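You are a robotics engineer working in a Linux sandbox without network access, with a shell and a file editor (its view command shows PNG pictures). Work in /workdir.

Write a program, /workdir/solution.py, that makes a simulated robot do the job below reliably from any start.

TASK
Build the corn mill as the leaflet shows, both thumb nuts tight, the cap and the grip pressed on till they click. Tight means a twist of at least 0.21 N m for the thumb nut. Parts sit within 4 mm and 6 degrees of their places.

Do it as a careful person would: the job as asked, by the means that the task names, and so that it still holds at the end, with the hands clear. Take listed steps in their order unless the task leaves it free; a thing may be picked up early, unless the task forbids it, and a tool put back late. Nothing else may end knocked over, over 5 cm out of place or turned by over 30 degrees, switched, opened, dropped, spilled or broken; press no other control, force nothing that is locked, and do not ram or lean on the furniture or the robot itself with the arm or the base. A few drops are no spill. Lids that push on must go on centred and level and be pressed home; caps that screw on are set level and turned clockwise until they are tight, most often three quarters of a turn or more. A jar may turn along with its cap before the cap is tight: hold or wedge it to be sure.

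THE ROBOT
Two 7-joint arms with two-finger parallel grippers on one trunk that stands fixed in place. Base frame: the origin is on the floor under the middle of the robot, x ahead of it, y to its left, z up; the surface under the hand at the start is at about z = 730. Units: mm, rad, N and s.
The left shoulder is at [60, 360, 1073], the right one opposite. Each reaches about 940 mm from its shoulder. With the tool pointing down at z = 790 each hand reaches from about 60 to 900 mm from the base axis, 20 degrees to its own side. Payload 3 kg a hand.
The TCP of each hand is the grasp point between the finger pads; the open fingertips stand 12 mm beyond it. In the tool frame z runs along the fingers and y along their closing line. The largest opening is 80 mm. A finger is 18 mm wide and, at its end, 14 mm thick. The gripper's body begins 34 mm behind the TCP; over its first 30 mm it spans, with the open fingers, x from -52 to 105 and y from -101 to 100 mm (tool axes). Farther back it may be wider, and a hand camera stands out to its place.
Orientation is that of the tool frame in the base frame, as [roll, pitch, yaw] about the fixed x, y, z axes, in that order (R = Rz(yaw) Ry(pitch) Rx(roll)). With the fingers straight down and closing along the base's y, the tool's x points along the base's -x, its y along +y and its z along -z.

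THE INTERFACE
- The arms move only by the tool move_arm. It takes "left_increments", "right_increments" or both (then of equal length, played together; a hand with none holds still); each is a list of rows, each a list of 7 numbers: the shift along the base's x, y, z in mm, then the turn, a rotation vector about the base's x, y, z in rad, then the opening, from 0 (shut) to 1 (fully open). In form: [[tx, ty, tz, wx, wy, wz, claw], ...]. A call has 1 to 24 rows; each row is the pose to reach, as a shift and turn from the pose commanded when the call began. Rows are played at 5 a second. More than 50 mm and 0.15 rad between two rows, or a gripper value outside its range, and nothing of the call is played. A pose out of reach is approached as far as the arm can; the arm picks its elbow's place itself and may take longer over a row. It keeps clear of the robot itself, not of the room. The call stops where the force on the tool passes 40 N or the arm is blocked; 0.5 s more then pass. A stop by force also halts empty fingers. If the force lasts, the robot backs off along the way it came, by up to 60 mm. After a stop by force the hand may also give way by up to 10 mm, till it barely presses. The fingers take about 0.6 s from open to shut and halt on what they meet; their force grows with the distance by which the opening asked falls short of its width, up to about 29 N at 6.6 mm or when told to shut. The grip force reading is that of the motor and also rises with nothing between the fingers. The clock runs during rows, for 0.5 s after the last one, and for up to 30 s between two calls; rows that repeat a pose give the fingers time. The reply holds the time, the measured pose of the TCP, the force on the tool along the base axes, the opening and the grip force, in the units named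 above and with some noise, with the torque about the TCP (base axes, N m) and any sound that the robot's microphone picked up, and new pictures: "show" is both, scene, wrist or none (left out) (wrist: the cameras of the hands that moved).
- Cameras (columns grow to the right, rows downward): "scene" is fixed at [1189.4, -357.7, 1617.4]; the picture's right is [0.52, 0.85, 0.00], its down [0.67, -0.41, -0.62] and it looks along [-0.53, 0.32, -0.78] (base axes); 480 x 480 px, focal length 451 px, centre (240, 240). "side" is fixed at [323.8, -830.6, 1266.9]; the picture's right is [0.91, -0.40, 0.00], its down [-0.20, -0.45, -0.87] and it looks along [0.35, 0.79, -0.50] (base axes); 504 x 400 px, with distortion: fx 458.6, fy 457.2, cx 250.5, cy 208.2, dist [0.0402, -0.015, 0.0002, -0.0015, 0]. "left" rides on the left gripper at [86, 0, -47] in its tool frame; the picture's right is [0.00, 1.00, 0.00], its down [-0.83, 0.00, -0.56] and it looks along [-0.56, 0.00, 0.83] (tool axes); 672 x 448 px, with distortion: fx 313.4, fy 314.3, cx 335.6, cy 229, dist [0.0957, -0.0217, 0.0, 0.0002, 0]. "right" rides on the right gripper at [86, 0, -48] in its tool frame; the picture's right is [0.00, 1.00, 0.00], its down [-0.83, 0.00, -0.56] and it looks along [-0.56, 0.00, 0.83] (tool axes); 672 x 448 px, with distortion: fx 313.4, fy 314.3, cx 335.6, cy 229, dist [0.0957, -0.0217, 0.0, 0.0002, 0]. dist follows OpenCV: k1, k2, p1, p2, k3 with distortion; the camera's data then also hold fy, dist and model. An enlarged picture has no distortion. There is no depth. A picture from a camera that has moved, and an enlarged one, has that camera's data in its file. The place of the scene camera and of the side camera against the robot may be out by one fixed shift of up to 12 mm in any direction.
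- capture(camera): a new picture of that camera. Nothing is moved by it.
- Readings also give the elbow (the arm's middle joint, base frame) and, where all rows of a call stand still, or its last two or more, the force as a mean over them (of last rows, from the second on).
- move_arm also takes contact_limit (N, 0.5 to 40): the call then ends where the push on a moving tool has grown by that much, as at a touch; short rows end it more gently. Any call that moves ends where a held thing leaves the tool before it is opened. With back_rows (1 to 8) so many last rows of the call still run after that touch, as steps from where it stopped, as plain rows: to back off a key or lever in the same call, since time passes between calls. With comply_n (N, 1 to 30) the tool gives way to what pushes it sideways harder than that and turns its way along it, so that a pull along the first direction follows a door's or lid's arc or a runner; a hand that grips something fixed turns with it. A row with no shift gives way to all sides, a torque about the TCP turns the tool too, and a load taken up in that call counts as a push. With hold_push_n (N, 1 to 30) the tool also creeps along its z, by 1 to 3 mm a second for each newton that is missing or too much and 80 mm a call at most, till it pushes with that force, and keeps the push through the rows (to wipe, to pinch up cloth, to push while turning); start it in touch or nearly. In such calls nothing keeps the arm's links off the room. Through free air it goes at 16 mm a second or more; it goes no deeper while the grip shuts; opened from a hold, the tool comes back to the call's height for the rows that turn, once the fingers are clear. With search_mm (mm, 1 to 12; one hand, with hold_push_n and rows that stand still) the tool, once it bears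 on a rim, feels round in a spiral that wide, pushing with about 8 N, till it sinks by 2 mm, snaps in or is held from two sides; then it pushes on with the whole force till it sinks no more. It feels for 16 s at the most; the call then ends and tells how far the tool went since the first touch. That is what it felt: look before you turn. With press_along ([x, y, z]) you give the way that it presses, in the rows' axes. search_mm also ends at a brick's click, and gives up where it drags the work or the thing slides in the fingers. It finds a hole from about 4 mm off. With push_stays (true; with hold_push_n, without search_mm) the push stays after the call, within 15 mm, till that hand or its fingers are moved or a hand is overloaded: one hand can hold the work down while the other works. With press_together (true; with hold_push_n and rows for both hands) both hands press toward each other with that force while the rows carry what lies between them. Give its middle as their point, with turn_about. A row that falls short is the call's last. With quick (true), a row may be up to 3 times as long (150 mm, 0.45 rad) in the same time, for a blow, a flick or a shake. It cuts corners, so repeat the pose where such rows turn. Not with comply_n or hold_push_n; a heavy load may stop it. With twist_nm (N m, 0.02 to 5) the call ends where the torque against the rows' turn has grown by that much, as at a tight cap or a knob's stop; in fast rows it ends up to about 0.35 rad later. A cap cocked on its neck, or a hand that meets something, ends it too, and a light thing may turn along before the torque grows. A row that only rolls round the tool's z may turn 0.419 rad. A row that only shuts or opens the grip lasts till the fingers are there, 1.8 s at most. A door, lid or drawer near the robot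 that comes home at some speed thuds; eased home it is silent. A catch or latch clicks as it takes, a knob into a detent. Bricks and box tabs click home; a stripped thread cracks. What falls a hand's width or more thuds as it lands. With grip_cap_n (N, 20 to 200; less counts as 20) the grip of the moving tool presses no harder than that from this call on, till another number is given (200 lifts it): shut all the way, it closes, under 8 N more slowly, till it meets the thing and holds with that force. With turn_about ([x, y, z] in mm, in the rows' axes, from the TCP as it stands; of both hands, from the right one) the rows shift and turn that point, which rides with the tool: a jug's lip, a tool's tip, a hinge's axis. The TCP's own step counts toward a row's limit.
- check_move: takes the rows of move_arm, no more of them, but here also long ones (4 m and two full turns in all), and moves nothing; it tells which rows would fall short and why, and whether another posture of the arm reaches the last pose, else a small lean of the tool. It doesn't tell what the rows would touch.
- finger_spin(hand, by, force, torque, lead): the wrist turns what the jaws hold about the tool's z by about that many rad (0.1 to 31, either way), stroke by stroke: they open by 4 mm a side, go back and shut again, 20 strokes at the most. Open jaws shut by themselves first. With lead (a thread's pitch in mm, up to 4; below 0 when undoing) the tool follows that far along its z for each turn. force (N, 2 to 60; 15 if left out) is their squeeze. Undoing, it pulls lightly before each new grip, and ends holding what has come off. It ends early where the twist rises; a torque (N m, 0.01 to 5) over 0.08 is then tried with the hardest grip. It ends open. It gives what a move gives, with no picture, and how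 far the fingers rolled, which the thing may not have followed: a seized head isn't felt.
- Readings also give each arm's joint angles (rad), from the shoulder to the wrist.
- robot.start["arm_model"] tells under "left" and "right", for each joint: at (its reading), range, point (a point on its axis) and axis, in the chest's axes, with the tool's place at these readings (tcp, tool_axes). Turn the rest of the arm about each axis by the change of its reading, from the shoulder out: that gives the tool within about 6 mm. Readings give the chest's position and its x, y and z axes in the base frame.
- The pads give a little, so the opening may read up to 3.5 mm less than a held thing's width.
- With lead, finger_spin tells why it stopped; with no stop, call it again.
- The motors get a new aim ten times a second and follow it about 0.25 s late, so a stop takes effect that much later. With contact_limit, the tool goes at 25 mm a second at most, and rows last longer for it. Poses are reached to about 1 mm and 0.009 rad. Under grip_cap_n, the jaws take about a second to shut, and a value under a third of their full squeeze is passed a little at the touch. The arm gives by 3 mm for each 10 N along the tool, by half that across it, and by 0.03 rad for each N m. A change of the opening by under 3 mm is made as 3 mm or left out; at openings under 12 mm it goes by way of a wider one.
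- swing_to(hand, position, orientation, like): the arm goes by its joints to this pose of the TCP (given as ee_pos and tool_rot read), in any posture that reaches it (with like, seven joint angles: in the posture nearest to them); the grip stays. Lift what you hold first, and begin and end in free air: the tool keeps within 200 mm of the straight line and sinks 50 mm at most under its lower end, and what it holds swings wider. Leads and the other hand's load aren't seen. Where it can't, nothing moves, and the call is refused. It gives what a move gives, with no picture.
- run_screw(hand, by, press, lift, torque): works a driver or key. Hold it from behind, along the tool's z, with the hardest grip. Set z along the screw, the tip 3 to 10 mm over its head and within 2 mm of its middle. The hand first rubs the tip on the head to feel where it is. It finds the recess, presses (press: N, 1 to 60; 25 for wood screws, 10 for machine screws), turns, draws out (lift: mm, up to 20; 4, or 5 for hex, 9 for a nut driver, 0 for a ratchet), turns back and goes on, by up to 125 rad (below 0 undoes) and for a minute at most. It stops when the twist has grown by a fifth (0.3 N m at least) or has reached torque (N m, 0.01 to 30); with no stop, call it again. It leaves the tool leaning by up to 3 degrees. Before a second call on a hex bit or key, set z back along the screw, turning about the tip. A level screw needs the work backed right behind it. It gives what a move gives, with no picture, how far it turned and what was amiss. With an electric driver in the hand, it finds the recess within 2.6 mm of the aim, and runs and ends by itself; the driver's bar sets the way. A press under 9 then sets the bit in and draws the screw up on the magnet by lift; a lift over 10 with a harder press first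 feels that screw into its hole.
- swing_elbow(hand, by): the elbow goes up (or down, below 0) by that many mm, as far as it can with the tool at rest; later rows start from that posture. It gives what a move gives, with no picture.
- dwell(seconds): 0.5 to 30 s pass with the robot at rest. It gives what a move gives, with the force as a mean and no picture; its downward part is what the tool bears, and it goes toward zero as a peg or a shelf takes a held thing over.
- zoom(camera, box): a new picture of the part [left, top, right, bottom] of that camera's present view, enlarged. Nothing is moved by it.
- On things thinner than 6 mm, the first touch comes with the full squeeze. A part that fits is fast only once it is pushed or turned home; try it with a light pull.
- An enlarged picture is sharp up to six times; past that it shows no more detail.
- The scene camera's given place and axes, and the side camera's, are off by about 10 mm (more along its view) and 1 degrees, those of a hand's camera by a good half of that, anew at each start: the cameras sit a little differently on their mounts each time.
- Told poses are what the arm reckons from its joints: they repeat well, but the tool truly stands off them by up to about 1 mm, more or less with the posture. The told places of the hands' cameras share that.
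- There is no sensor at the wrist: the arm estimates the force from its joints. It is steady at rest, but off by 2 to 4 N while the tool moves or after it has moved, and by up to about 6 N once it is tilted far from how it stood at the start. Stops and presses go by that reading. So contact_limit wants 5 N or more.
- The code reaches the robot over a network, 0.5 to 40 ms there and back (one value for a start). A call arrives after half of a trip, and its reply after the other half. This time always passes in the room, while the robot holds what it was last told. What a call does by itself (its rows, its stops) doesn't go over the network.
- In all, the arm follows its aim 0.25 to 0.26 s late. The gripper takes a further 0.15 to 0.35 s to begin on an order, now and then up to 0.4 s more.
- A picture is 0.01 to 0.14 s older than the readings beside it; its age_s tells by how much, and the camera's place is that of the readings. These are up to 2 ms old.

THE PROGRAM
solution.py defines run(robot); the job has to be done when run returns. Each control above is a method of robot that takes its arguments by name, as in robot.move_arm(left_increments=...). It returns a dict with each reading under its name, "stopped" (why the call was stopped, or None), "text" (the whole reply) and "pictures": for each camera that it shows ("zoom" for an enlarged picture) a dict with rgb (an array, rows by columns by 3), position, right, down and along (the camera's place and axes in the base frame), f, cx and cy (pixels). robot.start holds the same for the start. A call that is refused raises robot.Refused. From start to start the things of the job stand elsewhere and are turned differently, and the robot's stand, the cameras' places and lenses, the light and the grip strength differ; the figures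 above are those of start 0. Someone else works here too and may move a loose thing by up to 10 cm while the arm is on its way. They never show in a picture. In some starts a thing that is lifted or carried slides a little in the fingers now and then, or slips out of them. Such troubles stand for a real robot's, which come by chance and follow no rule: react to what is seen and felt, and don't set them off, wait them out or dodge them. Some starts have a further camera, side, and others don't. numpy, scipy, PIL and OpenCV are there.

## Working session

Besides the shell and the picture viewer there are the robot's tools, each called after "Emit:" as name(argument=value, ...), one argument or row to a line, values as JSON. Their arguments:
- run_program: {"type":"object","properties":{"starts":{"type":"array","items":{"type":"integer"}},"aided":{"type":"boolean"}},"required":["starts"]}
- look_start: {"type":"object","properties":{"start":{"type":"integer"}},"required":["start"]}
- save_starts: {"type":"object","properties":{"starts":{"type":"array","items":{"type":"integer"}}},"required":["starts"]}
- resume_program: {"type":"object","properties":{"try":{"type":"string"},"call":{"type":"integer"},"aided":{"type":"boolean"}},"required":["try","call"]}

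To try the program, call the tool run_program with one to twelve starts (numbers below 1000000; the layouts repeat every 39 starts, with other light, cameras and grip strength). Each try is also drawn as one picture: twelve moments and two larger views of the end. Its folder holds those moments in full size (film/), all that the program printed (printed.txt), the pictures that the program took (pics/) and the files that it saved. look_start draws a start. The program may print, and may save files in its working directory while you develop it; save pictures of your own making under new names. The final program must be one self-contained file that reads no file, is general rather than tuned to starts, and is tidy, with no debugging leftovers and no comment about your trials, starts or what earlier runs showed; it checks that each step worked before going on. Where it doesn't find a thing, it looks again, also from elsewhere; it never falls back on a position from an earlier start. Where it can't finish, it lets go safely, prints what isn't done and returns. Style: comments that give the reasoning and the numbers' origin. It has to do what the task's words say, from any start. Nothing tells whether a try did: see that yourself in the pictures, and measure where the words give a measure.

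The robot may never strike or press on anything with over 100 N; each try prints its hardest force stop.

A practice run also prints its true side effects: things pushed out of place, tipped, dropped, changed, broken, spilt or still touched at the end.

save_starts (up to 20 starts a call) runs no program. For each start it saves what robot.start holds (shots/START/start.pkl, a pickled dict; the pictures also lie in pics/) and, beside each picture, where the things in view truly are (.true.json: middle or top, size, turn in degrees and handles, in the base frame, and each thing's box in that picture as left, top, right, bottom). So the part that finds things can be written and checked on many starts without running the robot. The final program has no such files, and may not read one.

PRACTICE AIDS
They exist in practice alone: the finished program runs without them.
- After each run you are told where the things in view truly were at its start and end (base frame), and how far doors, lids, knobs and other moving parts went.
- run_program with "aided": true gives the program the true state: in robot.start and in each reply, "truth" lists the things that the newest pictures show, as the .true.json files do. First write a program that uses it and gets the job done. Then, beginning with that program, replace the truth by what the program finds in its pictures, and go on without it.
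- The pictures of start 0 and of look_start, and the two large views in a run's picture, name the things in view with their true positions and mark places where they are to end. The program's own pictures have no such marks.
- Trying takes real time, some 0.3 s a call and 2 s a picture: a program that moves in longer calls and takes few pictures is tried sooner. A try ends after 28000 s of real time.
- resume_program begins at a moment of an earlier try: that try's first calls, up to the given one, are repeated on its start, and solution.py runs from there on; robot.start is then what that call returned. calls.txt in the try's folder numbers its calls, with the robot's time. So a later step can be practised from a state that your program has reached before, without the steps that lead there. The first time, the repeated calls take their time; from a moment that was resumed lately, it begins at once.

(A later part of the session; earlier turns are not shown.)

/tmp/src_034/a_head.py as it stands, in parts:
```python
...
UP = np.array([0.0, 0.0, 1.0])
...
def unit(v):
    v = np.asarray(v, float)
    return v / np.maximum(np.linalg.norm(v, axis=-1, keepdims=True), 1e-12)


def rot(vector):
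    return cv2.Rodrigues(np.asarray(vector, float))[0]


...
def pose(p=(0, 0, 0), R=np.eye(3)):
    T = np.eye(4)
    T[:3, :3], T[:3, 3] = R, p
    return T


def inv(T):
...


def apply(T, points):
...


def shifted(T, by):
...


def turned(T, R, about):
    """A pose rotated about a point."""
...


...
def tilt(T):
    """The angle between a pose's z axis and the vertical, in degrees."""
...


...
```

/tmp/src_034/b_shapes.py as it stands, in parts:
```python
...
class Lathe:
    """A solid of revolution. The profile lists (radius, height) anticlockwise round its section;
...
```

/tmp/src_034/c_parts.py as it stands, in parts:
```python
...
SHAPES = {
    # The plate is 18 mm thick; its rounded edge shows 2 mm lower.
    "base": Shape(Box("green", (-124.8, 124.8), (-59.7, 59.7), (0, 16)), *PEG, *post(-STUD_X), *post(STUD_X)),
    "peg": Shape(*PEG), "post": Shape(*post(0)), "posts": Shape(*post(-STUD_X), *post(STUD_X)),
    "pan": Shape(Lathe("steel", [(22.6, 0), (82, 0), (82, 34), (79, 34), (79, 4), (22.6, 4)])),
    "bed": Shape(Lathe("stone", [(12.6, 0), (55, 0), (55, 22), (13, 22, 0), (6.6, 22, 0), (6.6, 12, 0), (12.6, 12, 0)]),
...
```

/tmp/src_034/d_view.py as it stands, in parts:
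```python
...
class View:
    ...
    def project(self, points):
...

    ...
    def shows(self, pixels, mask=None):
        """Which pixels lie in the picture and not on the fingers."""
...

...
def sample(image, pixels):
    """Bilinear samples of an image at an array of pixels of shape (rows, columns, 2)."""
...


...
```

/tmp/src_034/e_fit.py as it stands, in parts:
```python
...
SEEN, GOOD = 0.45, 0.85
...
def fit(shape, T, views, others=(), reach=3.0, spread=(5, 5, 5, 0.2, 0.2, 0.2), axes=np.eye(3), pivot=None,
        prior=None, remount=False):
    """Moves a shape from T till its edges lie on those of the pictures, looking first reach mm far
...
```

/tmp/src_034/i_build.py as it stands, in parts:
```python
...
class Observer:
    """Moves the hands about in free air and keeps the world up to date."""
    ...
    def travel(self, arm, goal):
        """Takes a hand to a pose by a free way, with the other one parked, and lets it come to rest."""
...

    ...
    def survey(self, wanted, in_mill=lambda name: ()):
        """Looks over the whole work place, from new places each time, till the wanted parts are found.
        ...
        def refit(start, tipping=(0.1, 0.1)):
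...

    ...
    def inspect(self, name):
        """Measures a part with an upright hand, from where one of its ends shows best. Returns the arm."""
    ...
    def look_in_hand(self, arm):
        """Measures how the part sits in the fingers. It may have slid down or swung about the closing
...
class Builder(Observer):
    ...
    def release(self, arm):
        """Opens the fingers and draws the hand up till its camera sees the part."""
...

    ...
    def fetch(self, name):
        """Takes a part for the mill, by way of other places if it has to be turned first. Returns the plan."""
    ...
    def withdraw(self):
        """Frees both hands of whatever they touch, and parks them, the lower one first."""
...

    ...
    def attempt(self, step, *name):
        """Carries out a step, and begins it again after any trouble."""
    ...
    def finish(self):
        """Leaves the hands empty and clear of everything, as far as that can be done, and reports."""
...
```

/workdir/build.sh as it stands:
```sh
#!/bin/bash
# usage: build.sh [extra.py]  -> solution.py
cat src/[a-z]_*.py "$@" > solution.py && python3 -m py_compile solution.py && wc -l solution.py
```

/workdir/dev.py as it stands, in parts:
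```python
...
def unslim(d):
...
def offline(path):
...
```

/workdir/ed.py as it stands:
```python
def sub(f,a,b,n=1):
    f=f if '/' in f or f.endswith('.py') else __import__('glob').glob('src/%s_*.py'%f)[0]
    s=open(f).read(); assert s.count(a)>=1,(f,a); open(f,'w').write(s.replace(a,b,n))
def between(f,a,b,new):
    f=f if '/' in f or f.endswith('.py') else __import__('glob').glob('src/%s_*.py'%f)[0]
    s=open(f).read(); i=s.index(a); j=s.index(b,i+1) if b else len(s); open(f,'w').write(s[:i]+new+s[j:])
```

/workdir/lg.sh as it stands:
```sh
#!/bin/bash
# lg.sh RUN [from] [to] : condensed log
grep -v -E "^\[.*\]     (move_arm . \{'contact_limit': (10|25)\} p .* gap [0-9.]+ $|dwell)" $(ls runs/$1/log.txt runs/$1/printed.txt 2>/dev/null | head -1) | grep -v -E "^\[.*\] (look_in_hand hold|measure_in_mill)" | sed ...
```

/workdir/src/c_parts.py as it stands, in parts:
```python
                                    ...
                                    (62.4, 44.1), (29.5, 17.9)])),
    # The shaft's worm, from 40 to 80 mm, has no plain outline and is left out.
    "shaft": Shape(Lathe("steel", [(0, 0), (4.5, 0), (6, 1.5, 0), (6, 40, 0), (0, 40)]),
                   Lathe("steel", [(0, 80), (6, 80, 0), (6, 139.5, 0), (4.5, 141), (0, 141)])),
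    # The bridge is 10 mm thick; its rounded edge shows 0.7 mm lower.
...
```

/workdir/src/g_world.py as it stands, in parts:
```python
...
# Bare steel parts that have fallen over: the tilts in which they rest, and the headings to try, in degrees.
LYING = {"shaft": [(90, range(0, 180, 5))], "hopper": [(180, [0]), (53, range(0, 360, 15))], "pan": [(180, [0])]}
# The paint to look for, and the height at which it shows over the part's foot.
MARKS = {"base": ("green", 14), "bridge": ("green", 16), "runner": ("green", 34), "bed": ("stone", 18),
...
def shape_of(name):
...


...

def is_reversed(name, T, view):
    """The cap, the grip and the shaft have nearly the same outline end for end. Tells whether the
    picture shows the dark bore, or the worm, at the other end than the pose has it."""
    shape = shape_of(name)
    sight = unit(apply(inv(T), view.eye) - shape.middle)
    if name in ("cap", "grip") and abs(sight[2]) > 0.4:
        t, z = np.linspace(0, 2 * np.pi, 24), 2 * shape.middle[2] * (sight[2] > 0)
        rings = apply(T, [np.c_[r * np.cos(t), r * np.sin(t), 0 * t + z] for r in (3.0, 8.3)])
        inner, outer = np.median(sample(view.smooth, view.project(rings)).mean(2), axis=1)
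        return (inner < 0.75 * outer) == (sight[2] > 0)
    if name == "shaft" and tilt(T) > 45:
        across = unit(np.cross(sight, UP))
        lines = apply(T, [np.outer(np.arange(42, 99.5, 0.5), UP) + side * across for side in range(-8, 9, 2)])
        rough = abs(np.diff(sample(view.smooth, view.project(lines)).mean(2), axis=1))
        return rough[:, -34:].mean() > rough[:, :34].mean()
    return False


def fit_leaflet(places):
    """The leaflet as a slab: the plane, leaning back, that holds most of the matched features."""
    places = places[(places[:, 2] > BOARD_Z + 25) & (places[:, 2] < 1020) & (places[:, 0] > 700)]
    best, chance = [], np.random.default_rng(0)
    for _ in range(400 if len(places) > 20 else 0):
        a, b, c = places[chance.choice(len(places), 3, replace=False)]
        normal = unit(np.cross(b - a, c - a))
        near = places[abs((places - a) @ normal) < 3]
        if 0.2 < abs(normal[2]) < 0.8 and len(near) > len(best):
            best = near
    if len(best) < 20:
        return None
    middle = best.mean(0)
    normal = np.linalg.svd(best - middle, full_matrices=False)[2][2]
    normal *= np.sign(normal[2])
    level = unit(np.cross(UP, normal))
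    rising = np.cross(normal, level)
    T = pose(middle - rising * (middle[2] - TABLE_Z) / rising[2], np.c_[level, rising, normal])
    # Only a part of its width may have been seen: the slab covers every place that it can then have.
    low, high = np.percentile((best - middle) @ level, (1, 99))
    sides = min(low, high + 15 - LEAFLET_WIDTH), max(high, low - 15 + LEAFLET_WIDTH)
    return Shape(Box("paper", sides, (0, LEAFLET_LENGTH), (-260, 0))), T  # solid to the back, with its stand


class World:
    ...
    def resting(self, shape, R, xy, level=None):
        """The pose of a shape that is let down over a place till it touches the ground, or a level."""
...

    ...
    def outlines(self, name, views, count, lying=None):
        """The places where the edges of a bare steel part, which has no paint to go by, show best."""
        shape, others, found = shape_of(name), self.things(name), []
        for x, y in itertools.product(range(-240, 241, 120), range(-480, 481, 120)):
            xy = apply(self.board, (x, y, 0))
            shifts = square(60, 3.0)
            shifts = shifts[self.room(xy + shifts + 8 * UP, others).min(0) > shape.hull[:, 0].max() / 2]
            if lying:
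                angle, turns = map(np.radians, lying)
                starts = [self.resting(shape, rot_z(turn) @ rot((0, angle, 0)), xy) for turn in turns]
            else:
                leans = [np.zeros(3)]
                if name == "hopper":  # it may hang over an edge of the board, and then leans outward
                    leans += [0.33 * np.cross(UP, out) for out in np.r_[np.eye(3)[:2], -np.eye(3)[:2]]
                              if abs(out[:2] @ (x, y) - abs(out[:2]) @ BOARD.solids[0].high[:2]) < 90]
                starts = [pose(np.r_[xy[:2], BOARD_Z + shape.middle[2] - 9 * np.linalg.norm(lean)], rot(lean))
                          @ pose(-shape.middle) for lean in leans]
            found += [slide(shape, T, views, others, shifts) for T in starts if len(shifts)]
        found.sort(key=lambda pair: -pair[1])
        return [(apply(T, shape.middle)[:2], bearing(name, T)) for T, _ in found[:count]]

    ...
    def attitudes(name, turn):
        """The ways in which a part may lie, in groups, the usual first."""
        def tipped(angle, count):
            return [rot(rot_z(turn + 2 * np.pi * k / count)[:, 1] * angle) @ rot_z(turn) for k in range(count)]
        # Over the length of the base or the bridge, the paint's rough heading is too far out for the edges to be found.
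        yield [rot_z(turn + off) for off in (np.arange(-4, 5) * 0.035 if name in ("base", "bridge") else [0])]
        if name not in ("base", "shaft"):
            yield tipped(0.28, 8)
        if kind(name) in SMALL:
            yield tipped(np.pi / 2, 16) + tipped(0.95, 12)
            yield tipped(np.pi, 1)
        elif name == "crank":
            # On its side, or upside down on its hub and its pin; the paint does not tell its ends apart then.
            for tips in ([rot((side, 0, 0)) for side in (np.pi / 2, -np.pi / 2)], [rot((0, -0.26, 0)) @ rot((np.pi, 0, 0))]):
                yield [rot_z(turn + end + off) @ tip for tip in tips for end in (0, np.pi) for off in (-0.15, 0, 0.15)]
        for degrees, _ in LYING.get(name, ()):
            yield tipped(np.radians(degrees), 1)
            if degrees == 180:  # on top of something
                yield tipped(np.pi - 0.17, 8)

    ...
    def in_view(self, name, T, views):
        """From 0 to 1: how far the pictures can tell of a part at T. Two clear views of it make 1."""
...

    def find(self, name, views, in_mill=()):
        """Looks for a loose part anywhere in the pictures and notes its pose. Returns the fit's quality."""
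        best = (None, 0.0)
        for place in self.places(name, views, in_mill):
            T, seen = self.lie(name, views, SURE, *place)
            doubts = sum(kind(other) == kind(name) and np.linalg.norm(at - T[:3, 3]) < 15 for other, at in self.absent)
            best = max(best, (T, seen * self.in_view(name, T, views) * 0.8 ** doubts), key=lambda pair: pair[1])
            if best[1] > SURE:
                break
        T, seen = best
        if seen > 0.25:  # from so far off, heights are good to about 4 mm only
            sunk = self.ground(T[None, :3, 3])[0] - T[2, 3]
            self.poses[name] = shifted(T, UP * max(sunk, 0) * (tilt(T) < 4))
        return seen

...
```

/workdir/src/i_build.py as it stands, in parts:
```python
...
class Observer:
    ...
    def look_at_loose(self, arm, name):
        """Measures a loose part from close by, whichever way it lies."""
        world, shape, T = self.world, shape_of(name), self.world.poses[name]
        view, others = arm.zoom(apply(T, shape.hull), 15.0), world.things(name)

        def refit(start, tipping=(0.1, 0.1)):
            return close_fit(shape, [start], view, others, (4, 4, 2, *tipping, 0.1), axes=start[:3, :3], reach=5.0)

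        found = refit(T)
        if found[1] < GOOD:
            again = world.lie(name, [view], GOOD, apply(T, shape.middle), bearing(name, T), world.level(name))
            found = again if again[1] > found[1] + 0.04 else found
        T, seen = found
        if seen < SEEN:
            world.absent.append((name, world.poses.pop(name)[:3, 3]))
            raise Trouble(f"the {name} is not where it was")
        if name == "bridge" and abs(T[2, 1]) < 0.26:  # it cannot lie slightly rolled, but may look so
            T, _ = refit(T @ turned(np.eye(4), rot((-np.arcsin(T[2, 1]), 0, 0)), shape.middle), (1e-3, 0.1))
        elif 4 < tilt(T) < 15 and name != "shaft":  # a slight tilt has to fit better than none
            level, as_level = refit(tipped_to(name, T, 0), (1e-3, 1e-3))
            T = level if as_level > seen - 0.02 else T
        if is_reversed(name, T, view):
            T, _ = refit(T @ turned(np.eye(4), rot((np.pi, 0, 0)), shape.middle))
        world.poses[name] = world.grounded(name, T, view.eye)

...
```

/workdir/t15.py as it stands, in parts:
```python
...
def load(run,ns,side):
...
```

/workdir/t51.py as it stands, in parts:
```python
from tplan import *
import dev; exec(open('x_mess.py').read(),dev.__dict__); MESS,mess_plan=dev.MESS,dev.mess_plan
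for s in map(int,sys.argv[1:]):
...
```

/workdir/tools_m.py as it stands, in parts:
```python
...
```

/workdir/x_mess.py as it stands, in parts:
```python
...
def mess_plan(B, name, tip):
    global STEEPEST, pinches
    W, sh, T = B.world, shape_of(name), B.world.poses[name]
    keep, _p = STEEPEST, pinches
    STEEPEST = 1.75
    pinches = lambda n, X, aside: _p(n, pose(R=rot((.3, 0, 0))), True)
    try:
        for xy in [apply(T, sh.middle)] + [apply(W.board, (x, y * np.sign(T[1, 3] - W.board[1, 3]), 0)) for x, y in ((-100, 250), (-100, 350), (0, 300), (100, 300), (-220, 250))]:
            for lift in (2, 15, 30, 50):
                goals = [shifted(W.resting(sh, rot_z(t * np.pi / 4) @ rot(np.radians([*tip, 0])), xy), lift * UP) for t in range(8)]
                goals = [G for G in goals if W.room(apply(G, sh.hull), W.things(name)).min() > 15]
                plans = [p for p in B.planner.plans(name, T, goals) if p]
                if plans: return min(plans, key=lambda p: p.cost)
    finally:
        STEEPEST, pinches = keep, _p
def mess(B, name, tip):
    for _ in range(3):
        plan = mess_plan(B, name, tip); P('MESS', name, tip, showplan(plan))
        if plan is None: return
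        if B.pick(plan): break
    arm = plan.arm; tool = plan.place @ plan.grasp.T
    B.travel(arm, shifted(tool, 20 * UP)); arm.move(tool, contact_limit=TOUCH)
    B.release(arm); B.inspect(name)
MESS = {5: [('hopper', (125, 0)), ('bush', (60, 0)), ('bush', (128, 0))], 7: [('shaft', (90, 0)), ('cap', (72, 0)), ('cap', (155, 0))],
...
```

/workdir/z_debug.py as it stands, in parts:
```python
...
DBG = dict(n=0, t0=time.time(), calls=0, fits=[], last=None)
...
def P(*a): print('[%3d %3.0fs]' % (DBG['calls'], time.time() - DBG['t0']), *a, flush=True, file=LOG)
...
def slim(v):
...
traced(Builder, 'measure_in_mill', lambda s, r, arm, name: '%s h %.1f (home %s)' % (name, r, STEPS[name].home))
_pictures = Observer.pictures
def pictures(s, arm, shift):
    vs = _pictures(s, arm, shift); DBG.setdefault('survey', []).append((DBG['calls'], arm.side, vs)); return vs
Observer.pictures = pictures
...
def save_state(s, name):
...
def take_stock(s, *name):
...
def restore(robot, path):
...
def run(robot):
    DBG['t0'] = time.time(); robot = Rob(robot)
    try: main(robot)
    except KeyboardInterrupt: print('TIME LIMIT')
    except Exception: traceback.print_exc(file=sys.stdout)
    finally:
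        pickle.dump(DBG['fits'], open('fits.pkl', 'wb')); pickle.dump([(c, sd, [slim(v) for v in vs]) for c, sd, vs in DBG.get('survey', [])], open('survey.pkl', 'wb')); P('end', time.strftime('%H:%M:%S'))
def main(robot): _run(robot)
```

View /workdir/m2.png

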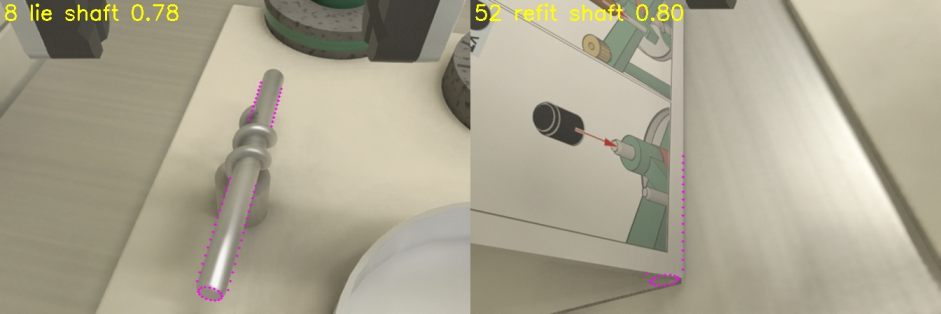

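```bash
cd /workdir && python3 - <<'E'
from ed import *
sub('z_debug.py',"DBG.setdefault('survey', []).append((DBG['calls'], arm.side, vs)); return vs","DBG.setdefault('survey', []).append((DBG['calls'], arm.side, [slim(v) for v in vs])); dump(); return vs")
sub('z_debug.py',"pickle.dump(DBG['fits'], open('fits.pkl', 'wb')); pickle.dump([(c, sd, [slim(v) for v in vs]) for c, sd, vs in DBG.get('survey', [])], open('survey.pkl', 'wb')); P(","dump(); P(")
sub('z_debug.py',"_pictures = Observer.pictures","def dump(): pickle.dump(DBG['fits'], open('fits.pkl', 'wb')); pickle.dump(DBG.get('survey', []), open('survey.pkl', 'wb'))\n_pictures = Observer.pictures")
sub('g','''LYING = {"shaft": [(90, range(0, 180, 5))], "hopper": [(180, [0]), (53, range(0, 360, 15))], "pan": [(180, [0])]}
''','''# The hopper lies at 53 degrees, or at 12 more or less across an edge of the board.
LYING = {"shaft": [(90, range(0, 180, 5))], "pan": [(180, [0])],
         "hopper": [(180, [0])] + [(degrees, range(0, 360, 15)) for degrees in (53, 65, 41)]}
''')
sub('g','''        if name not in ("base", "shaft"):
            yield tipped(0.28, 8)
''','''        if name not in ("base", "shaft"):  # over an edge of the board, or on something
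            yield tipped(0.28, 8) + (tipped(0.14, 8) if name in ("pan", "hopper") else [])
''')
between('g','def is_reversed','def fit_leaflet','''def end_for_end(name, T):
    return T @ turned(np.eye(4), rot((np.pi, 0, 0)), shape_of(name).middle)


def worm(T, views):
    """How much rougher a shaft at T looks along its worm, from 42 to 78 mm, than along its plain ends."""
    ratios, z = [], np.arange(5, 136, 0.5)
    for view in views:
        across = unit(np.cross(apply(inv(T), view.eye), UP))
        pixels = view.project(apply(T, [np.outer(z, UP) + side * across for side in range(-8, 9, 2)]))
        if view.shows(pixels).mean() > 0.9:
            rough = abs(np.gradient(np.log(sample(view.smooth, pixels).mean(2) + 25), axis=1)).mean(0)
            ratios.append(rough[abs(z - 60) < 18].mean() / (rough[(z < 36) | (z > 88)].mean() + 0.002))
    return np.median(ratios or [0])


def shaft_like(name, T, views):
    """From 0 to 1. Any two long edges look like a lying shaft, but for the worm."""
    if name != "shaft" or tilt(T) < 45:
        return 1.0
    return np.clip(max(worm(T, views), worm(end_for_end(name, T), views)) - 0.7, 0, 1)


def is_reversed(name, T, view):
    """The cap, the grip and the shaft have nearly the same outline end for end. Tells whether the
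    picture shows the dark bore, or the worm, at the other end than the pose has it."""
    shape = shape_of(name)
    sight = unit(apply(inv(T), view.eye) - shape.middle)
    if name in ("cap", "grip") and abs(sight[2]) > 0.4:
        t, z = np.linspace(0, 2 * np.pi, 24), 2 * shape.middle[2] * (sight[2] > 0)
        rings = apply(T, [np.c_[r * np.cos(t), r * np.sin(t), 0 * t + z] for r in (3.0, 8.3)])
        inner, outer = np.median(sample(view.smooth, view.project(rings)).mean(2), axis=1)
        return (inner < 0.75 * outer) == (sight[2] > 0)
    return name == "shaft" and tilt(T) > 45 and worm(end_for_end(name, T), [view]) > worm(T, [view])


''')
sub('i',"T, _ = refit(T @ turned(np.eye(4), rot((np.pi, 0, 0)), shape.middle))","T, _ = refit(end_for_end(name, T))")
E
cat > t53.py <<'E'
from dev import *
import time
B=offline('runs/035_start7/state_098_messed.pkl'); W=B.world
sv=pickle.load(open('runs/035_start7/survey.pkl','rb')); print([(c,s) for c,s,_ in sv][:8])
F={f['n']:f for f in pickle.load(open('runs/035_start7/fits.pkl','rb'))}
for n in (8,52,56):
    T=F[n]['T']; v=unslim(F[n]['views'][0]); print(n,'close',worm(T,[v]),worm(end_for_end('shaft',T),[v]))
for k in (2,4,6):
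  views=[unslim(d) for c,s,vs in sv[k:k+2] for d in vs]
  T=fit(SHAPES['shaft'],F[8]['T'],views)
  print('true',T[:3,3],tilt(T),worm(T,views),worm(end_for_end('shaft',T),views),[round(worm(T,[v]),1) for v in views], [round(worm(T@pose((0,0,d)),views),1) for d in (-15,-8,8,15)])
  for n in (24,52): T=F[n]['T']; print(n,worm(T,views),worm(end_for_end('shaft',T),views))
E
OMP_NUM_THREADS=1 python3 t53.py
```

```text
[(15, 'left'), (29, 'right'), (113, 'left'), (127, 'right'), (157, 'left'), (171, 'right'), (252, 'left'), (266, 'right')]
8 close 3.2865224 0.6496892
52 close 1.0396518 0.6476157
56 close 0.99079746 0.5649441
true [709.3  356.97 776.07] 85.44236532463263 3.7653403 1.4530572 [np.float32(3.8), np.float32(3.2), np.float32(3.8), np.float32(3.7), np.float64(0.0), np.float64(0.0), np.float64(0.0), np.float64(0.0), np.float64(0.0), np.float64(0.0), np.float64(0.0), np.float64(0.0), np.float64(0.0), np.float64(0.0)] [np.float32(1.9), np.float32(3.1), np.float32(2.1), np.float32(1.4)]
24 1.0325048 1.4565563
52 0.8804331 0.42321193
true [709.73 357.04 775.96] 87.72999457359099 3.8679452 1.3524432 [np.float32(3.8), np.float32(3.7), np.float32(3.6), np.float32(4.0), np.float32(4.2), np.float32(4.6), np.float64(0.0), np.float64(0.0), np.float64(0.0), np.float64(0.0), np.float64(0.0), np.float64(0.0), np.float64(0.0), np.float64(0.0)] [np.float32(2.1), np.float32(3.2), np.float32(2.3), np.float32(1.4)]
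24 1.3944534 1.4860253
52 0.8635601 0.38249522
true [708.79 356.7  776.03] 85.63426921075121 3.3793654 1.4419944 [np.float32(3.6), np.float32(3.1), np.float32(3.2), np.float32(3.2), np.float32(3.6), np.float32(5.0), np.float64(0.0), np.float64(0.0), np.float64(0.0), np.float64(0.0), np.float64(0.0), np.float64(0.0), np.float64(0.0), np.float64(0.0)] [np.float32(1.8), np.float32(2.9), np.float32(2.2), np.float32(1.4)]
24 1.7435118 4.1870384
52 0.9185549 0.41484058
```

```bash
cd /workdir && python3 - <<'E'
from ed import *
sub('g',"""    return np.clip(max(worm(T, views), worm(end_for_end(name, T), views)) - 0.7, 0, 1)""",
"""    return np.interp(max(worm(T, views), worm(end_for_end(name, T), views)), (1, 2.5), (0.1, 1))  # a worm gives 3 to 4""")
sub('g',"""        found.sort(key=lambda pair: -pair[1])
        return [(apply""","""        found = sorted(found, key=lambda pair: -pair[1])[:200]
        found.sort(key=lambda pair: -pair[1] * shaft_like(name, pair[0], views))
        return [(apply""")
sub('g',"""            best = max(best, (T, seen * self.in_view(name, T, views) * 0.8 ** doubts), key=lambda pair: pair[1])
""","""            seen *= self.in_view(name, T, views) * shaft_like(name, T, views) * 0.8 ** doubts
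            best = max(best, (T, seen), key=lambda pair: pair[1])
""")
sub('i',"""        if seen < SEEN:
            world.absent""","""        if seen * shaft_like(name, T, [view]) < SEEN:
            world.absent""")
sub('c',"""    # The shaft's worm, from 40 to 80 mm, has no plain outline and is left out.
""","""    # The shaft's worm, from 40 to 80 mm, has no plain outline; two discs without edges stand for its turns.
""")
sub('c',"""                   Lathe("steel", [(0, 80), (6, 80, 0)""","""                   *(Lathe("steel", [(0, z), (11.5, z, 0), (11.5, z + 2, 0), (0, z + 2)]) for z in (49, 69)),
                   Lathe("steel", [(0, 80), (6, 80, 0)""")
sub('x_mess.py',"for xy in [apply(T, sh.middle)] + ","for xy in [apply(T, sh.middle)][:name != 'shaft'] + ")
sub('x_mess.py',"B.release(arm); B.inspect(name)","B.release(arm); X = B.world.poses[name]; B.world.poses[name] = B.world.resting(shape_of(name), X[:3, :3], apply(X, shape_of(name).middle)); B.inspect(name)")
E
ls runs/034_start52/*.pkl; grep -E "^(129|13[0-9]) " runs/034_start42/calls.txt | head -3
cat > x_q.py <<'E'
def main(robot):
    DBG['limit'] = 1000
    if robot.start['time'] < 238 and robot.start['time'] > 236:
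        B = restore(robot, '/workdir/runs/034_start42/state_129_stock_hopper.pkl')
        B.take_stock('hopper'); B.attempt(B.build_in, 'hopper'); B.finish(); return
    B = restore(robot, __import__('glob').glob('/workdir/runs/034_start52/state_*_shaft.pkl')[0])
    for name, tip in [('shaft', (90, 0)), ('bush', (60, 0)), ('bush', (128, 0))]:
        try: mess(B, name, tip)
        except Trouble as e:
            P('mess failed', e); B.withdraw(); B.take_stock(name)
    for name in ('shaft', 'bush'): B.world.poses.pop(name, None)
    P('==== MESSED'); B.last_plan = None; save_state(B, 'messed')
    B.survey(['shaft', 'bush'])
    B.attempt(B.build_in, 'shaft')
    def flip(name):
        plan = B.fetch(name); B.travel(plan.arm, shifted(plan.place, 60 * UP) @ plan.grasp.T); B.look_in_hand(plan.arm); P('held', tilt(plan.arm.T @ plan.arm.hold))
    B.attempt(flip, 'bush'); B.finish()
E
./build.sh z_debug.py x_mess.py x_q.py
```

```text
runs/034_start52/fits.pkl
runs/034_start52/state_051_bridge.pkl
runs/034_start52/state_063_pan.pkl
runs/034_start52/state_079_bed.pkl
runs/034_start52/state_094_runner.pkl
runs/034_start52/state_109_hopper.pkl
runs/034_start52/state_125_shaft.pkl
runs/034_start52/state_141_bridge.pkl
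runs/034_start52/state_156_nut1.pkl
runs/034_start52/state_196_nut2.pkl
runs/034_start52/state_237_bush.pkl
runs/034_start52/state_255_crank.pkl
runs/034_start52/state_273_cap.pkl
runs/034_start52/state_296_grip.pkl
runs/034_start52/state_301_grip.pkl
runs/034_start52/state_316_grip.pkl
runs/034_start52/survey.pkl
129 236.8 s move_arm
130 236.8 s capture
131 238.2 s move_arm
2285 solution.py
```

Emit:
resume_program(
  try="034_start42",
  call=129,
)

```text
start 42: the program ran to its end; ended at 534 s after 144 calls; force stops 0; side effects: none; picture: runs/036_start42/film.png
truly, at the start (base frame, mm): mill base middle [600.0, -25.0, 823.0], turned -90.0 degrees; masa pan middle [550.0, 220.0, 759.0], turned -90.0 degrees; bed stone middle [720.0, 195.0, 763.0], turned -90.0 degrees; runner stone middle [774.0, 420.0, 762.0], turned 139.0 degrees; corn hopper middle [546.0, -281.0, 767.0], turned 83.0 degrees; feed shaft middle [590.0, 360.0, 812.0], turned -90.0 degrees; mill bridge middle [735.0, -25.0, 755.0], turned -90.0 degrees; red nylon bush middle [510.0, 386.0, 751.0], turned 2.0 degrees; mill crank middle [545.0, -427.0, 762.0], turned -179.0 degrees; thumb nut middle [731.0, -179.0, 750.0], turned -76.0 degrees; thumb nut middle [652.0, -459.0, 750.0], turned -94.0 degrees; black shaft cap middle [691.0, 26.0, 751.0], turned 18.0 degrees; wooden grip middle [753.0, -330.0, 763.0], turned 31.0 degrees; cream prep board middle [620.0, -25.0, 749.0], turned -90.0 degrees
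truly, at the end (base frame, mm): mill base middle [600.0, -25.0, 823.0], turned -90.0 degrees; masa pan middle [599.0, -25.0, 778.0], turned -112.0 degrees; bed stone middle [600.0, -25.0, 803.0], turned -124.0 degrees; runner stone middle [601.0, -26.0, 825.0], turned 5.0 degrees; corn hopper middle [601.0, -26.0, 851.0], turned -99.0 degrees; feed shaft middle [590.0, 360.0, 812.0], turned -90.0 degrees; mill bridge middle [405.0, -24.0, 735.0], turned -90.0 degrees; red nylon bush middle [510.0, 386.0, 751.0], turned 2.0 degrees; mill crank middle [545.0, -427.0, 762.0], turned -179.0 degrees; thumb nut middle [731.0, -179.0, 750.0], turned -75.0 degrees; thumb nut middle [652.0, -459.0, 750.0], turned -94.0 degrees; black shaft cap middle [691.0, 26.0, 751.0], turned 18.0 degrees; wooden grip middle [753.0, -330.0, 763.0], turned 31.0 degrees; kitchen scale middle [800.0, -720.0, 909.0], turned -86.0 degrees
182 the hopper is not where it was
216 the hopper is not where it was
Not built in: shaft, bridge, nut1, nut2, bush, crank, cap, grip
```

Emit:
resume_program(
  try="034_start52",
  call=125,
)

```text
start 52: the program ran to its end; ended at 567 s after 157 calls; force stops 0; side effects: none; picture: runs/037_start52/film.png
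truly, at the start (base frame, mm): mill base middle [600.0, -25.0, 823.0], turned -90.0 degrees; masa pan middle [550.0, 220.0, 759.0], turned -90.0 degrees; bed stone middle [720.0, 195.0, 763.0], turned -90.0 degrees; runner stone middle [784.0, 333.0, 763.0], turned -168.0 degrees; corn hopper middle [558.0, -238.0, 767.0], turned -89.0 degrees; feed shaft middle [590.0, 360.0, 812.0], turned -90.0 degrees; mill bridge middle [735.0, -25.0, 755.0], turned -90.0 degrees; red nylon bush middle [457.0, 364.0, 751.0], turned -124.0 degrees; mill crank middle [673.0, -421.0, 762.0], turned 82.0 degrees; thumb nut middle [669.0, -229.0, 750.0], turned 127.0 degrees; thumb nut middle [676.0, -366.0, 750.0], turned -62.0 degrees; black shaft cap middle [713.0, -176.0, 751.0], turned 109.0 degrees; wooden grip middle [497.0, -499.0, 742.0], turned 1.0 degrees; cream prep board middle [620.0, -25.0, 749.0], turned -90.0 degrees; mill leaflet middle [925.0, -54.0, 863.0], turned -94.0 degrees
truly, at the end (base frame, mm): mill base middle [600.0, -25.0, 823.0], turned -90.0 degrees; masa pan middle [601.0, -25.0, 778.0], turned -118.0 degrees; bed stone middle [600.0, -25.0, 803.0], turned -135.0 degrees; runner stone middle [600.0, -25.0, 825.0], turned 150.0 degrees; corn hopper middle [600.0, -25.0, 851.0], turned -86.0 degrees; feed shaft middle [600.0, -25.0, 864.0], turned -110.0 degrees; mill bridge middle [405.0, -25.0, 735.0], turned -90.0 degrees; red nylon bush middle [406.0, 274.0, 745.0], turned -90.0 degrees; mill crank middle [673.0, -421.0, 762.0], turned 82.0 degrees; thumb nut middle [669.0, -229.0, 750.0], turned 127.0 degrees; thumb nut middle [676.0, -366.0, 750.0], turned -62.0 degrees; black shaft cap middle [713.0, -176.0, 751.0], turned 109.0 degrees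; wooden grip middle [497.0, -499.0, 742.0], turned 1.0 degrees; kitchen scale middle [800.0, -720.0, 909.0], turned -86.0 degrees
Not built in: bridge, nut1, nut2, bush, crank, cap, grip
```

```bash
cd /workdir; ./lg.sh 036_start42 | grep -v -E "follow_mill|swing|nut2" | cut -c1-160; echo; ./lg.sh 037_start52 | awk -F'[[ ]' '$2>=136' | grep -v -E "follow_mill|swing" | cut -c1-160
```

```text
[130 1s] ==== take_stock hopper
[157 127s] find hopper q0.70 [763. -196. 766.] t180
[159 148s] fit 2 refit hopper at [764.8 -196.6 792.1] tilt 178.4 d=[1.52 -0.97 0.83] r=[0.1 1.6 0. ] q 0.88 
[159 148s] inspect hopper right t180
[159 148s] plan hopper NONE
[159 153s] plan hopper hopper right cost 1.52 pick [423. -343. 778.] yaw 31 lean 41 place [637. -75. 884.] yaw 36 lean 12
[159 153s] plan_room hopper hopper right cost 3.44 pick [763. -199. 792.] yaw 56 lean 36 place [422. -258. 798.] yaw 37 lean 53
[159 153s] ==== pick hopper right cost 3.44 pick [763. -199. 792.] yaw 56 lean 36 place [422. -258. 798.] yaw 37 lean 53
[169 165s] fit 3 refit hopper at [764.3 -196.8 792.2] tilt 178.4 d=[0.18 -0.25 0.06] r=[-0.1 1.6 -0. ] q 0.90 
[174 189s] fit 4 look_in_hand hopper at [423.8 -258.1 818.9] tilt 91.7 d=[0.8 -0.43 -1.76] r=[-0.7 0.1 -1.1] q 0.81
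[176 198s] move_arm r {'contact_limit': 7.0} p [421.6 -257.9 797.1] F [-1.9, 1.4, 1.4] gap 62.2 
[182 213s] fit 5 refit hopper at [422.1 -257.4 795.6] tilt 93.7 d=[-1.17 0.88 2.45] r=[1.4 -1.2 -3.3] q 0.09 
[182 213s] fit 6 lie hopper at [414.6 -280.1 729.5] tilt 0.0 d=[0.05 0.34 -0.46] r=[0. -0. 0.] q 0.09 
[182 213s] fit 7 lie hopper at [401.7 -261.9 739.6] tilt 16.6 d=[0.24 0.22 0.86] r=[0.4 -0.4 0. ] q 0.14 
[182 213s] fit 8 lie hopper at [397.4 -268.2 791.4] tilt 180.0 d=[-0.73 -1.22 -0.61] r=[0. 0. -0.] q 0.16 
[182 213s] fit 9 lie hopper at [394.9 -275.6 792. ] tilt 171.6 d=[-4.67 -4.14 -9.77] r=[11.8 -13.7 0. ] q 0.18 
[182 213s] fit 10 lie hopper at [412.2 -252.1 757.9] tilt 55.1 d=[-0.07 0.78 2.75] r=[2.3 -0.6 1.7] q 0.17 
[182 213s] fit 11 lie hopper at [411. -250.1 770.9] tilt 66.3 d=[-1.63 2.35 1.47] r=[2.1 0.4 3.8] q 0.19 
[182 213s] fit 12 lie hopper at [406.9 -260.4 751.2] tilt 37.3 d=[-1.33 -2.04 0.51] r=[-2.4 2.8 0.3] q 0.15 
[182 213s] TROUBLE in inspect the hopper is not where it was
[182 213s] Trouble: the hopper is not where it was
[185 220s] ==== take_stock hopper
[212 617s] find hopper q0.50 [798. 36. 769.] t52
[216 653s] fit 14 refit hopper at [778.6 36. 754.9] tilt 52.5 d=[0.66 -0.34 1.15] r=[-0.5 0.2 0.6] q 0.15
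[216 653s] fit 15 lie hopper at [793.3 38.2 742.8] tilt 0.0 d=[0.1 0.55 0.82] r=[0. 0. -0.] q 0.15 
[216 653s] fit 16 lie hopper at [792.8 30.5 745.4] tilt 7.1 d=[0.54 -0.68 1.24] r=[-1. -0.4 0.1] q 0.20 
[216 653s] fit 17 lie hopper at [794.5 40.1 792.2] tilt 180.0 d=[-0.25 -0.59 0.18] r=[-0. 0. -0.] q 0.08 
[216 653s] fit 18 lie hopper at [794.6 25.1 802.5] tilt 169.1 d=[-0.18 -14.05 5.83] r=[17.9 -9.9 89.7] q 0.12 
[216 654s] fit 19 lie hopper at [778.3 43.6 755. ] tilt 52.3 d=[0.56 -0.16 -0.13] r=[-0.1 -0.7 0.1] q 0.16 
[216 654s] fit 20 lie hopper at [781.1 30.6 771.5] tilt 65.4 d=[0.03 0.3 0.92] r=[-0. 0.4 0. ] q 0.19 
[216 654s] fit 21 lie hopper at [771.8 44.1 752.4] tilt 44.3 d=[-0.58 0.29 1.72] r=[-0.6 3.3 0.5] q 0.18 
[216 654s] TROUBLE in inspect the hopper is not where it was
[216 654s] Trouble: the hopper is not where it was
[220 663s] ==== take_stock hopper
[248 902s] find hopper q0.76 [405. -214. 770.] t53
[250 932s] fit 23 refit hopper at [419.9 -228.1 754.7] tilt 53.1 d=[0.46 -0.3 -0.25] r=[0.1 0.1 -0. ] q 0.88 
[250 932s] inspect hopper right t53
[250 933s] plan hopper hopper right cost 1.09 pick [339. -235. 776.] yaw 122 lean 53 place [544. 4. 882.] yaw 63 lean 0
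[250 933s] ==== pick hopper right cost 1.09 pick [339. -235. 776.] yaw 122 lean 53 place [544. 4. 882.] yaw 63 lean 0
[254 946s] fit 24 refit hopper at [418.9 -227.4 754.4] tilt 53.0 d=[-1.02 0.67 -0.35] r=[-0. 0.1 -0.1] q 0.90 
[260 970s] fit 25 look_in_hand hopper at [648.8 -25. 870.9] tilt 0.4 d=[-0.68 -1.62 -0.98] r=[0. 0.2 -1.6] q 0.93 
[261 971s] fit 26 look_at_mill base at [600.2 -24.9 741.8] tilt 0.0 d=[0.94 -0.03 -0.13] r=[-0. -0. 0.1] q 0.98 
[262 972s] fit 27 look_at_mill runner at [600.9 -26.1 803.7] tilt 0.2 d=[0.99 -0.6 0.03] r=[-0. -0. 0.] q 0.90 
[265 980s] move_arm r {'contact_limit': 7.0} p [546.4 5.1 882.4] F [-2.9, -0.9, 3.8] gap 3.7 
[265 980s] lower foot h 83.5 off [-0.35 0.79]
[268 987s] fit 28 measure_in_mill hopper at [600.8 -25.9 826. ] tilt 0.1 d=[0.11 -0.52 0.19] r=[0.1 0. 0. ] q 0.91 
[273 994s] end 17:19:43

[138 55s] move_arm l {'contact_limit': 7.0} p [467.8 224.3 759.5] F [-0.7, -0.6, 0.0] gap 11.0 
[142 61s] fit 4 refit shaft at [594.8 223.8 749.2] tilt 89.4 d=[2.06 -0.7 -4.15] r=[0. 0.5 -0.1] q 0.80 
[142 61s] fit 5 lie shaft at [512.9 223.6 742. ] tilt 1.1 d=[-0.37 0.73 0. ] r=[-0.7 0.9 -0. ] q 0.59 
[142 61s] fit 6 lie shaft at [600.2 224. 751.4] tilt 91.9 d=[2.95 -0.54 -2.05] r=[0. -1.9 0.1] q 0.76 
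[142 61s] inspect shaft left t89
[142 64s] MESS bush (60, 0) bush left cost 1.60 pick [457. 362. 766.] yaw -126 lean 54 place [451. 372. 768.] yaw -45 lean 6
[142 64s] ==== pick bush left cost 1.60 pick [457. 362. 766.] yaw -126 lean 54 place [451. 372. 768.] yaw -45 lean 6
[145 75s] fit 7 refit bush at [458.3 365.1 742. ] tilt 0.1 d=[-0.15 0.71 0.05] r=[0.1 -0.1 -0. ] q 0.99 
[151 97s] move_arm l {'contact_limit': 7.0} p [450.2 372.1 767.4] F [-0.1, -1.4, 1.2] gap 29.9 
[158 118s] fit 8 refit bush at [469.7 361. 750.2] tilt 58.1 d=[5.96 2.27 -0.74] r=[-3.1 7.9 -13.5] q 0.94 
[158 118s] inspect bush right t58
[158 120s] MESS bush (128, 0) bush right cost 3.56 pick [462. 375. 765.] yaw 111 lean 23 place [457. 361. 758.] yaw -138 lean 54
[158 120s] ==== pick bush right cost 3.56 pick [462. 375. 765.] yaw 111 lean 23 place [457. 361. 758.] yaw -138 lean 54
[168 138s] fit 9 refit bush at [470.1 361.2 750.1] tilt 58.2 d=[0.43 0.27 -0.14] r=[-0.1 0. -0.1] q 0.96 
[174 165s] move_arm r {'contact_limit': 7.0} p [457.1 360.2 761.5] F [0.4, -0.4, 0.0] gap 29.4 stopped in row 1 (right hand): TOUCH
[182 189s] fit 10 refit bush at [467.7 369.3 769.3] tilt 140.0 d=[-3.5 -3.65 3.41] r=[9.4 -7.5 -1.7] q 0.47 
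[182 189s] fit 11 lie bush at [454. 357. 732.8] tilt 0.0 d=[-5.87 -6.13 -9.23] r=[-0. -0. 0.] q 0.76 
[182 189s] fit 12 lie bush at [455.3 357.6 737.4] tilt 20.2 d=[-5.73 -6.64 -7.38] r=[-3.9 1.8 0.4] q 0.52 
[182 189s] fit 13 lie bush at [449.1 352.7 743.3] tilt 53.9 d=[-5.33 -4.99 -6.79] r=[0.6 -0.2 -0.5] q 0.49 
[182 189s] fit 14 lie bush at [454.2 357.2 757.5] tilt 180.0 d=[-2.73 -2.92 -3.45] r=[-0. 0. 0.] q 0.42 
[182 189s] inspect bush left t0
[182 189s] ==== MESSED
[210 246s] find bush q0.65 [455. 354. 748.] t27
[210 356s] find shaft q0.56 [524. 229. 754.] t91
[214 390s] fit 16 refit shaft at [594.8 223.5 749.4] tilt 89.4 d=[0.86 0.71 -5.74] r=[0.1 1.6 4.8] q 0.74 
[214 390s] fit 17 lie shaft at [506. 223.1 742.5] tilt 7.2 d=[-8.67 0.46 0.51] r=[-2.9 6.6 0. ] q 0.67 
[214 390s] fit 18 lie shaft at [587.4 216.3 751.4] tilt 89.1 d=[-0.54 -0.55 -2.05] r=[0.1 0.9 0. ] q 0.41 
[214 390s] inspect shaft left t89
[214 391s] plan shaft shaft right cost 4.94 pick [458. 224. 759.] yaw -180 lean 44 place [598. -29. 927.] yaw 54 lean 45
[214 391s] ==== pick shaft right cost 4.94 pick [458. 224. 759.] yaw -180 lean 44 place [598. -29. 927.] yaw 54 lean 45
[218 406s] fit 19 refit shaft at [591.7 223.4 749.4] tilt 90.0 d=[1.25 -0.47 -3.07] r=[0. -0.6 0.2] q 0.86 
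[225 432s] fit 20 look_in_hand shaft at [507.3 -75.7 866.6] tilt 43.9 d=[0.08 -0.56 -8.36] r=[1.1 -0.9 0.3] q 0.86 
[226 433s] fit 21 look_at_mill base at [601.2 -24.7 742.1] tilt 0.0 d=[0.65 -0.08 -0.18] r=[-0. 0. -0.1] q 0.91 
[227 434s] fit 22 look_at_mill bed at [600.8 -25. 782. ] tilt 0.2 d=[-0.01 0.4 -0.17] r=[0. -0. 0.] q 0.89 
[229 441s] fit 23 look_in_hand shaft at [599.9 -25.3 841.5] tilt 0.2 d=[-0.37 -0.45 -0.52] r=[-0. 0.1 -0.1] q 0.90 
[231 450s] move_arm r {'contact_limit': 7.0} p [597.2 -30.6 934.2] F [1.3, 0.4, -1.0] gap 11.3 stopped in row 1 (right hand): TOUCH
[231 450s] lower foot h 52.3 off [0.91 0.43]
[234 458s] fit 24 measure_in_mill shaft at [601.8 -24.2 794.1] tilt 0.1 d=[0.12 0.26 -0.03] r=[-0.1 -0.1 -0. ] q 0.84
[237 467s] fit 25 refit bush at [456.5 350.6 737.8] tilt 37.8 d=[-0.24 0.06 -1.21] r=[-11.2 -2.1 -1.6] q 0.57 
[237 467s] fit 26 lie bush at [453.7 357.1 732.7] tilt 0.0 d=[1.81 -6.28 -9.25] r=[0. -0. -0.1] q 0.78 
[237 467s] fit 27 lie bush at [452.6 359.3 737.7] tilt 4.5 d=[0.04 5.91 -7.07] r=[10.9 -3.7 0.4] q 0.50 
[237 467s] fit 28 lie bush at [456.6 350.4 740.3] tilt 44.0 d=[6.73 -5.33 -9.83] r=[12.8 -17.8 6.3] q 0.56 
[237 467s] fit 29 lie bush at [453.7 356.8 760.4] tilt 180.0 d=[0.38 -0.6 -0.61] r=[0. -0. -0.] q 0.93 
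[237 467s] inspect bush left t180
[237 467s] plan bush NONE
[237 470s] plan bush bush left cost 4.44 pick [421. 275. 749.] yaw -0 lean 36 place [599. -22. 907.] yaw -56 lean 54
[237 470s] plan_room bush bush right cost 6.11 pick [450. 351. 764.] yaw 59 lean 36 place [394. 275. 752.] yaw 180 lean 54
[237 470s] ==== pick bush right cost 6.11 pick [450. 351. 764.] yaw 59 lean 36 place [394. 275. 752.] yaw 180 lean 54
[241 481s] fit 30 refit bush at [455.7 357.5 761.1] tilt 179.9 d=[1.96 0.56 0.59] r=[-0.1 -0. -0. ] q 0.97 
[247 501s] fit 31 look_in_hand bush at [397.2 275.3 770.6] tilt 90.3 d=[0.05 0.51 -0.06] r=[-0. 0.3 0.2] q 0.96 
[249 504s] move_arm r {'contact_limit': 7.0} p [393.8 274.7 751.3] F [-1.4, -1.5, -0.4] gap 28.8 stopped in row 1 (right hand): TOUCH
[258 524s] fit 32 refit bush at [396.7 274.6 744.3] tilt 89.9 d=[-0.39 -0.61 -0.49] r=[-0. 0.1 -0.1] q 0.96 
[258 524s] inspect bush left t90
[258 524s] plan bush bush left cost 3.71 pick [421. 275. 748.] yaw 0 lean 36 place [599. -22. 907.] yaw -56 lean 54
[258 524s] ==== pick bush left cost 3.71 pick [421. 275. 748.] yaw 0 lean 36 place [599. -22. 907.] yaw -56 lean 54
[262 533s] fit 33 refit bush at [395.9 274.5 744.5] tilt 89.9 d=[-1.48 -0.1 -0.45] r=[0. -0.1 -0.1] q 0.99 
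[269 549s] fit 34 look_in_hand bush at [602.1 -24.9 944.7] tilt 0.3 d=[0.92 -0.63 0.96] r=[-0.4 -0.2 -0. ] q 0.93 
[269 549s] held 0.30454657265859963
[275 563s] fit 35 look_in_hand bush at [395.1 274.4 771.8] tilt 90.1 d=[-0.4 0.1 1.19] r=[0. 0.1 0. ] q 0.94 
[277 565s] move_arm l {'contact_limit': 7.0} p [419.6 274.2 748. ] F [0.0, -0.6, 0.4] gap 29.2 stopped in row 1 (left hand): TOUCH
[282 571s] end 17:35:41
```

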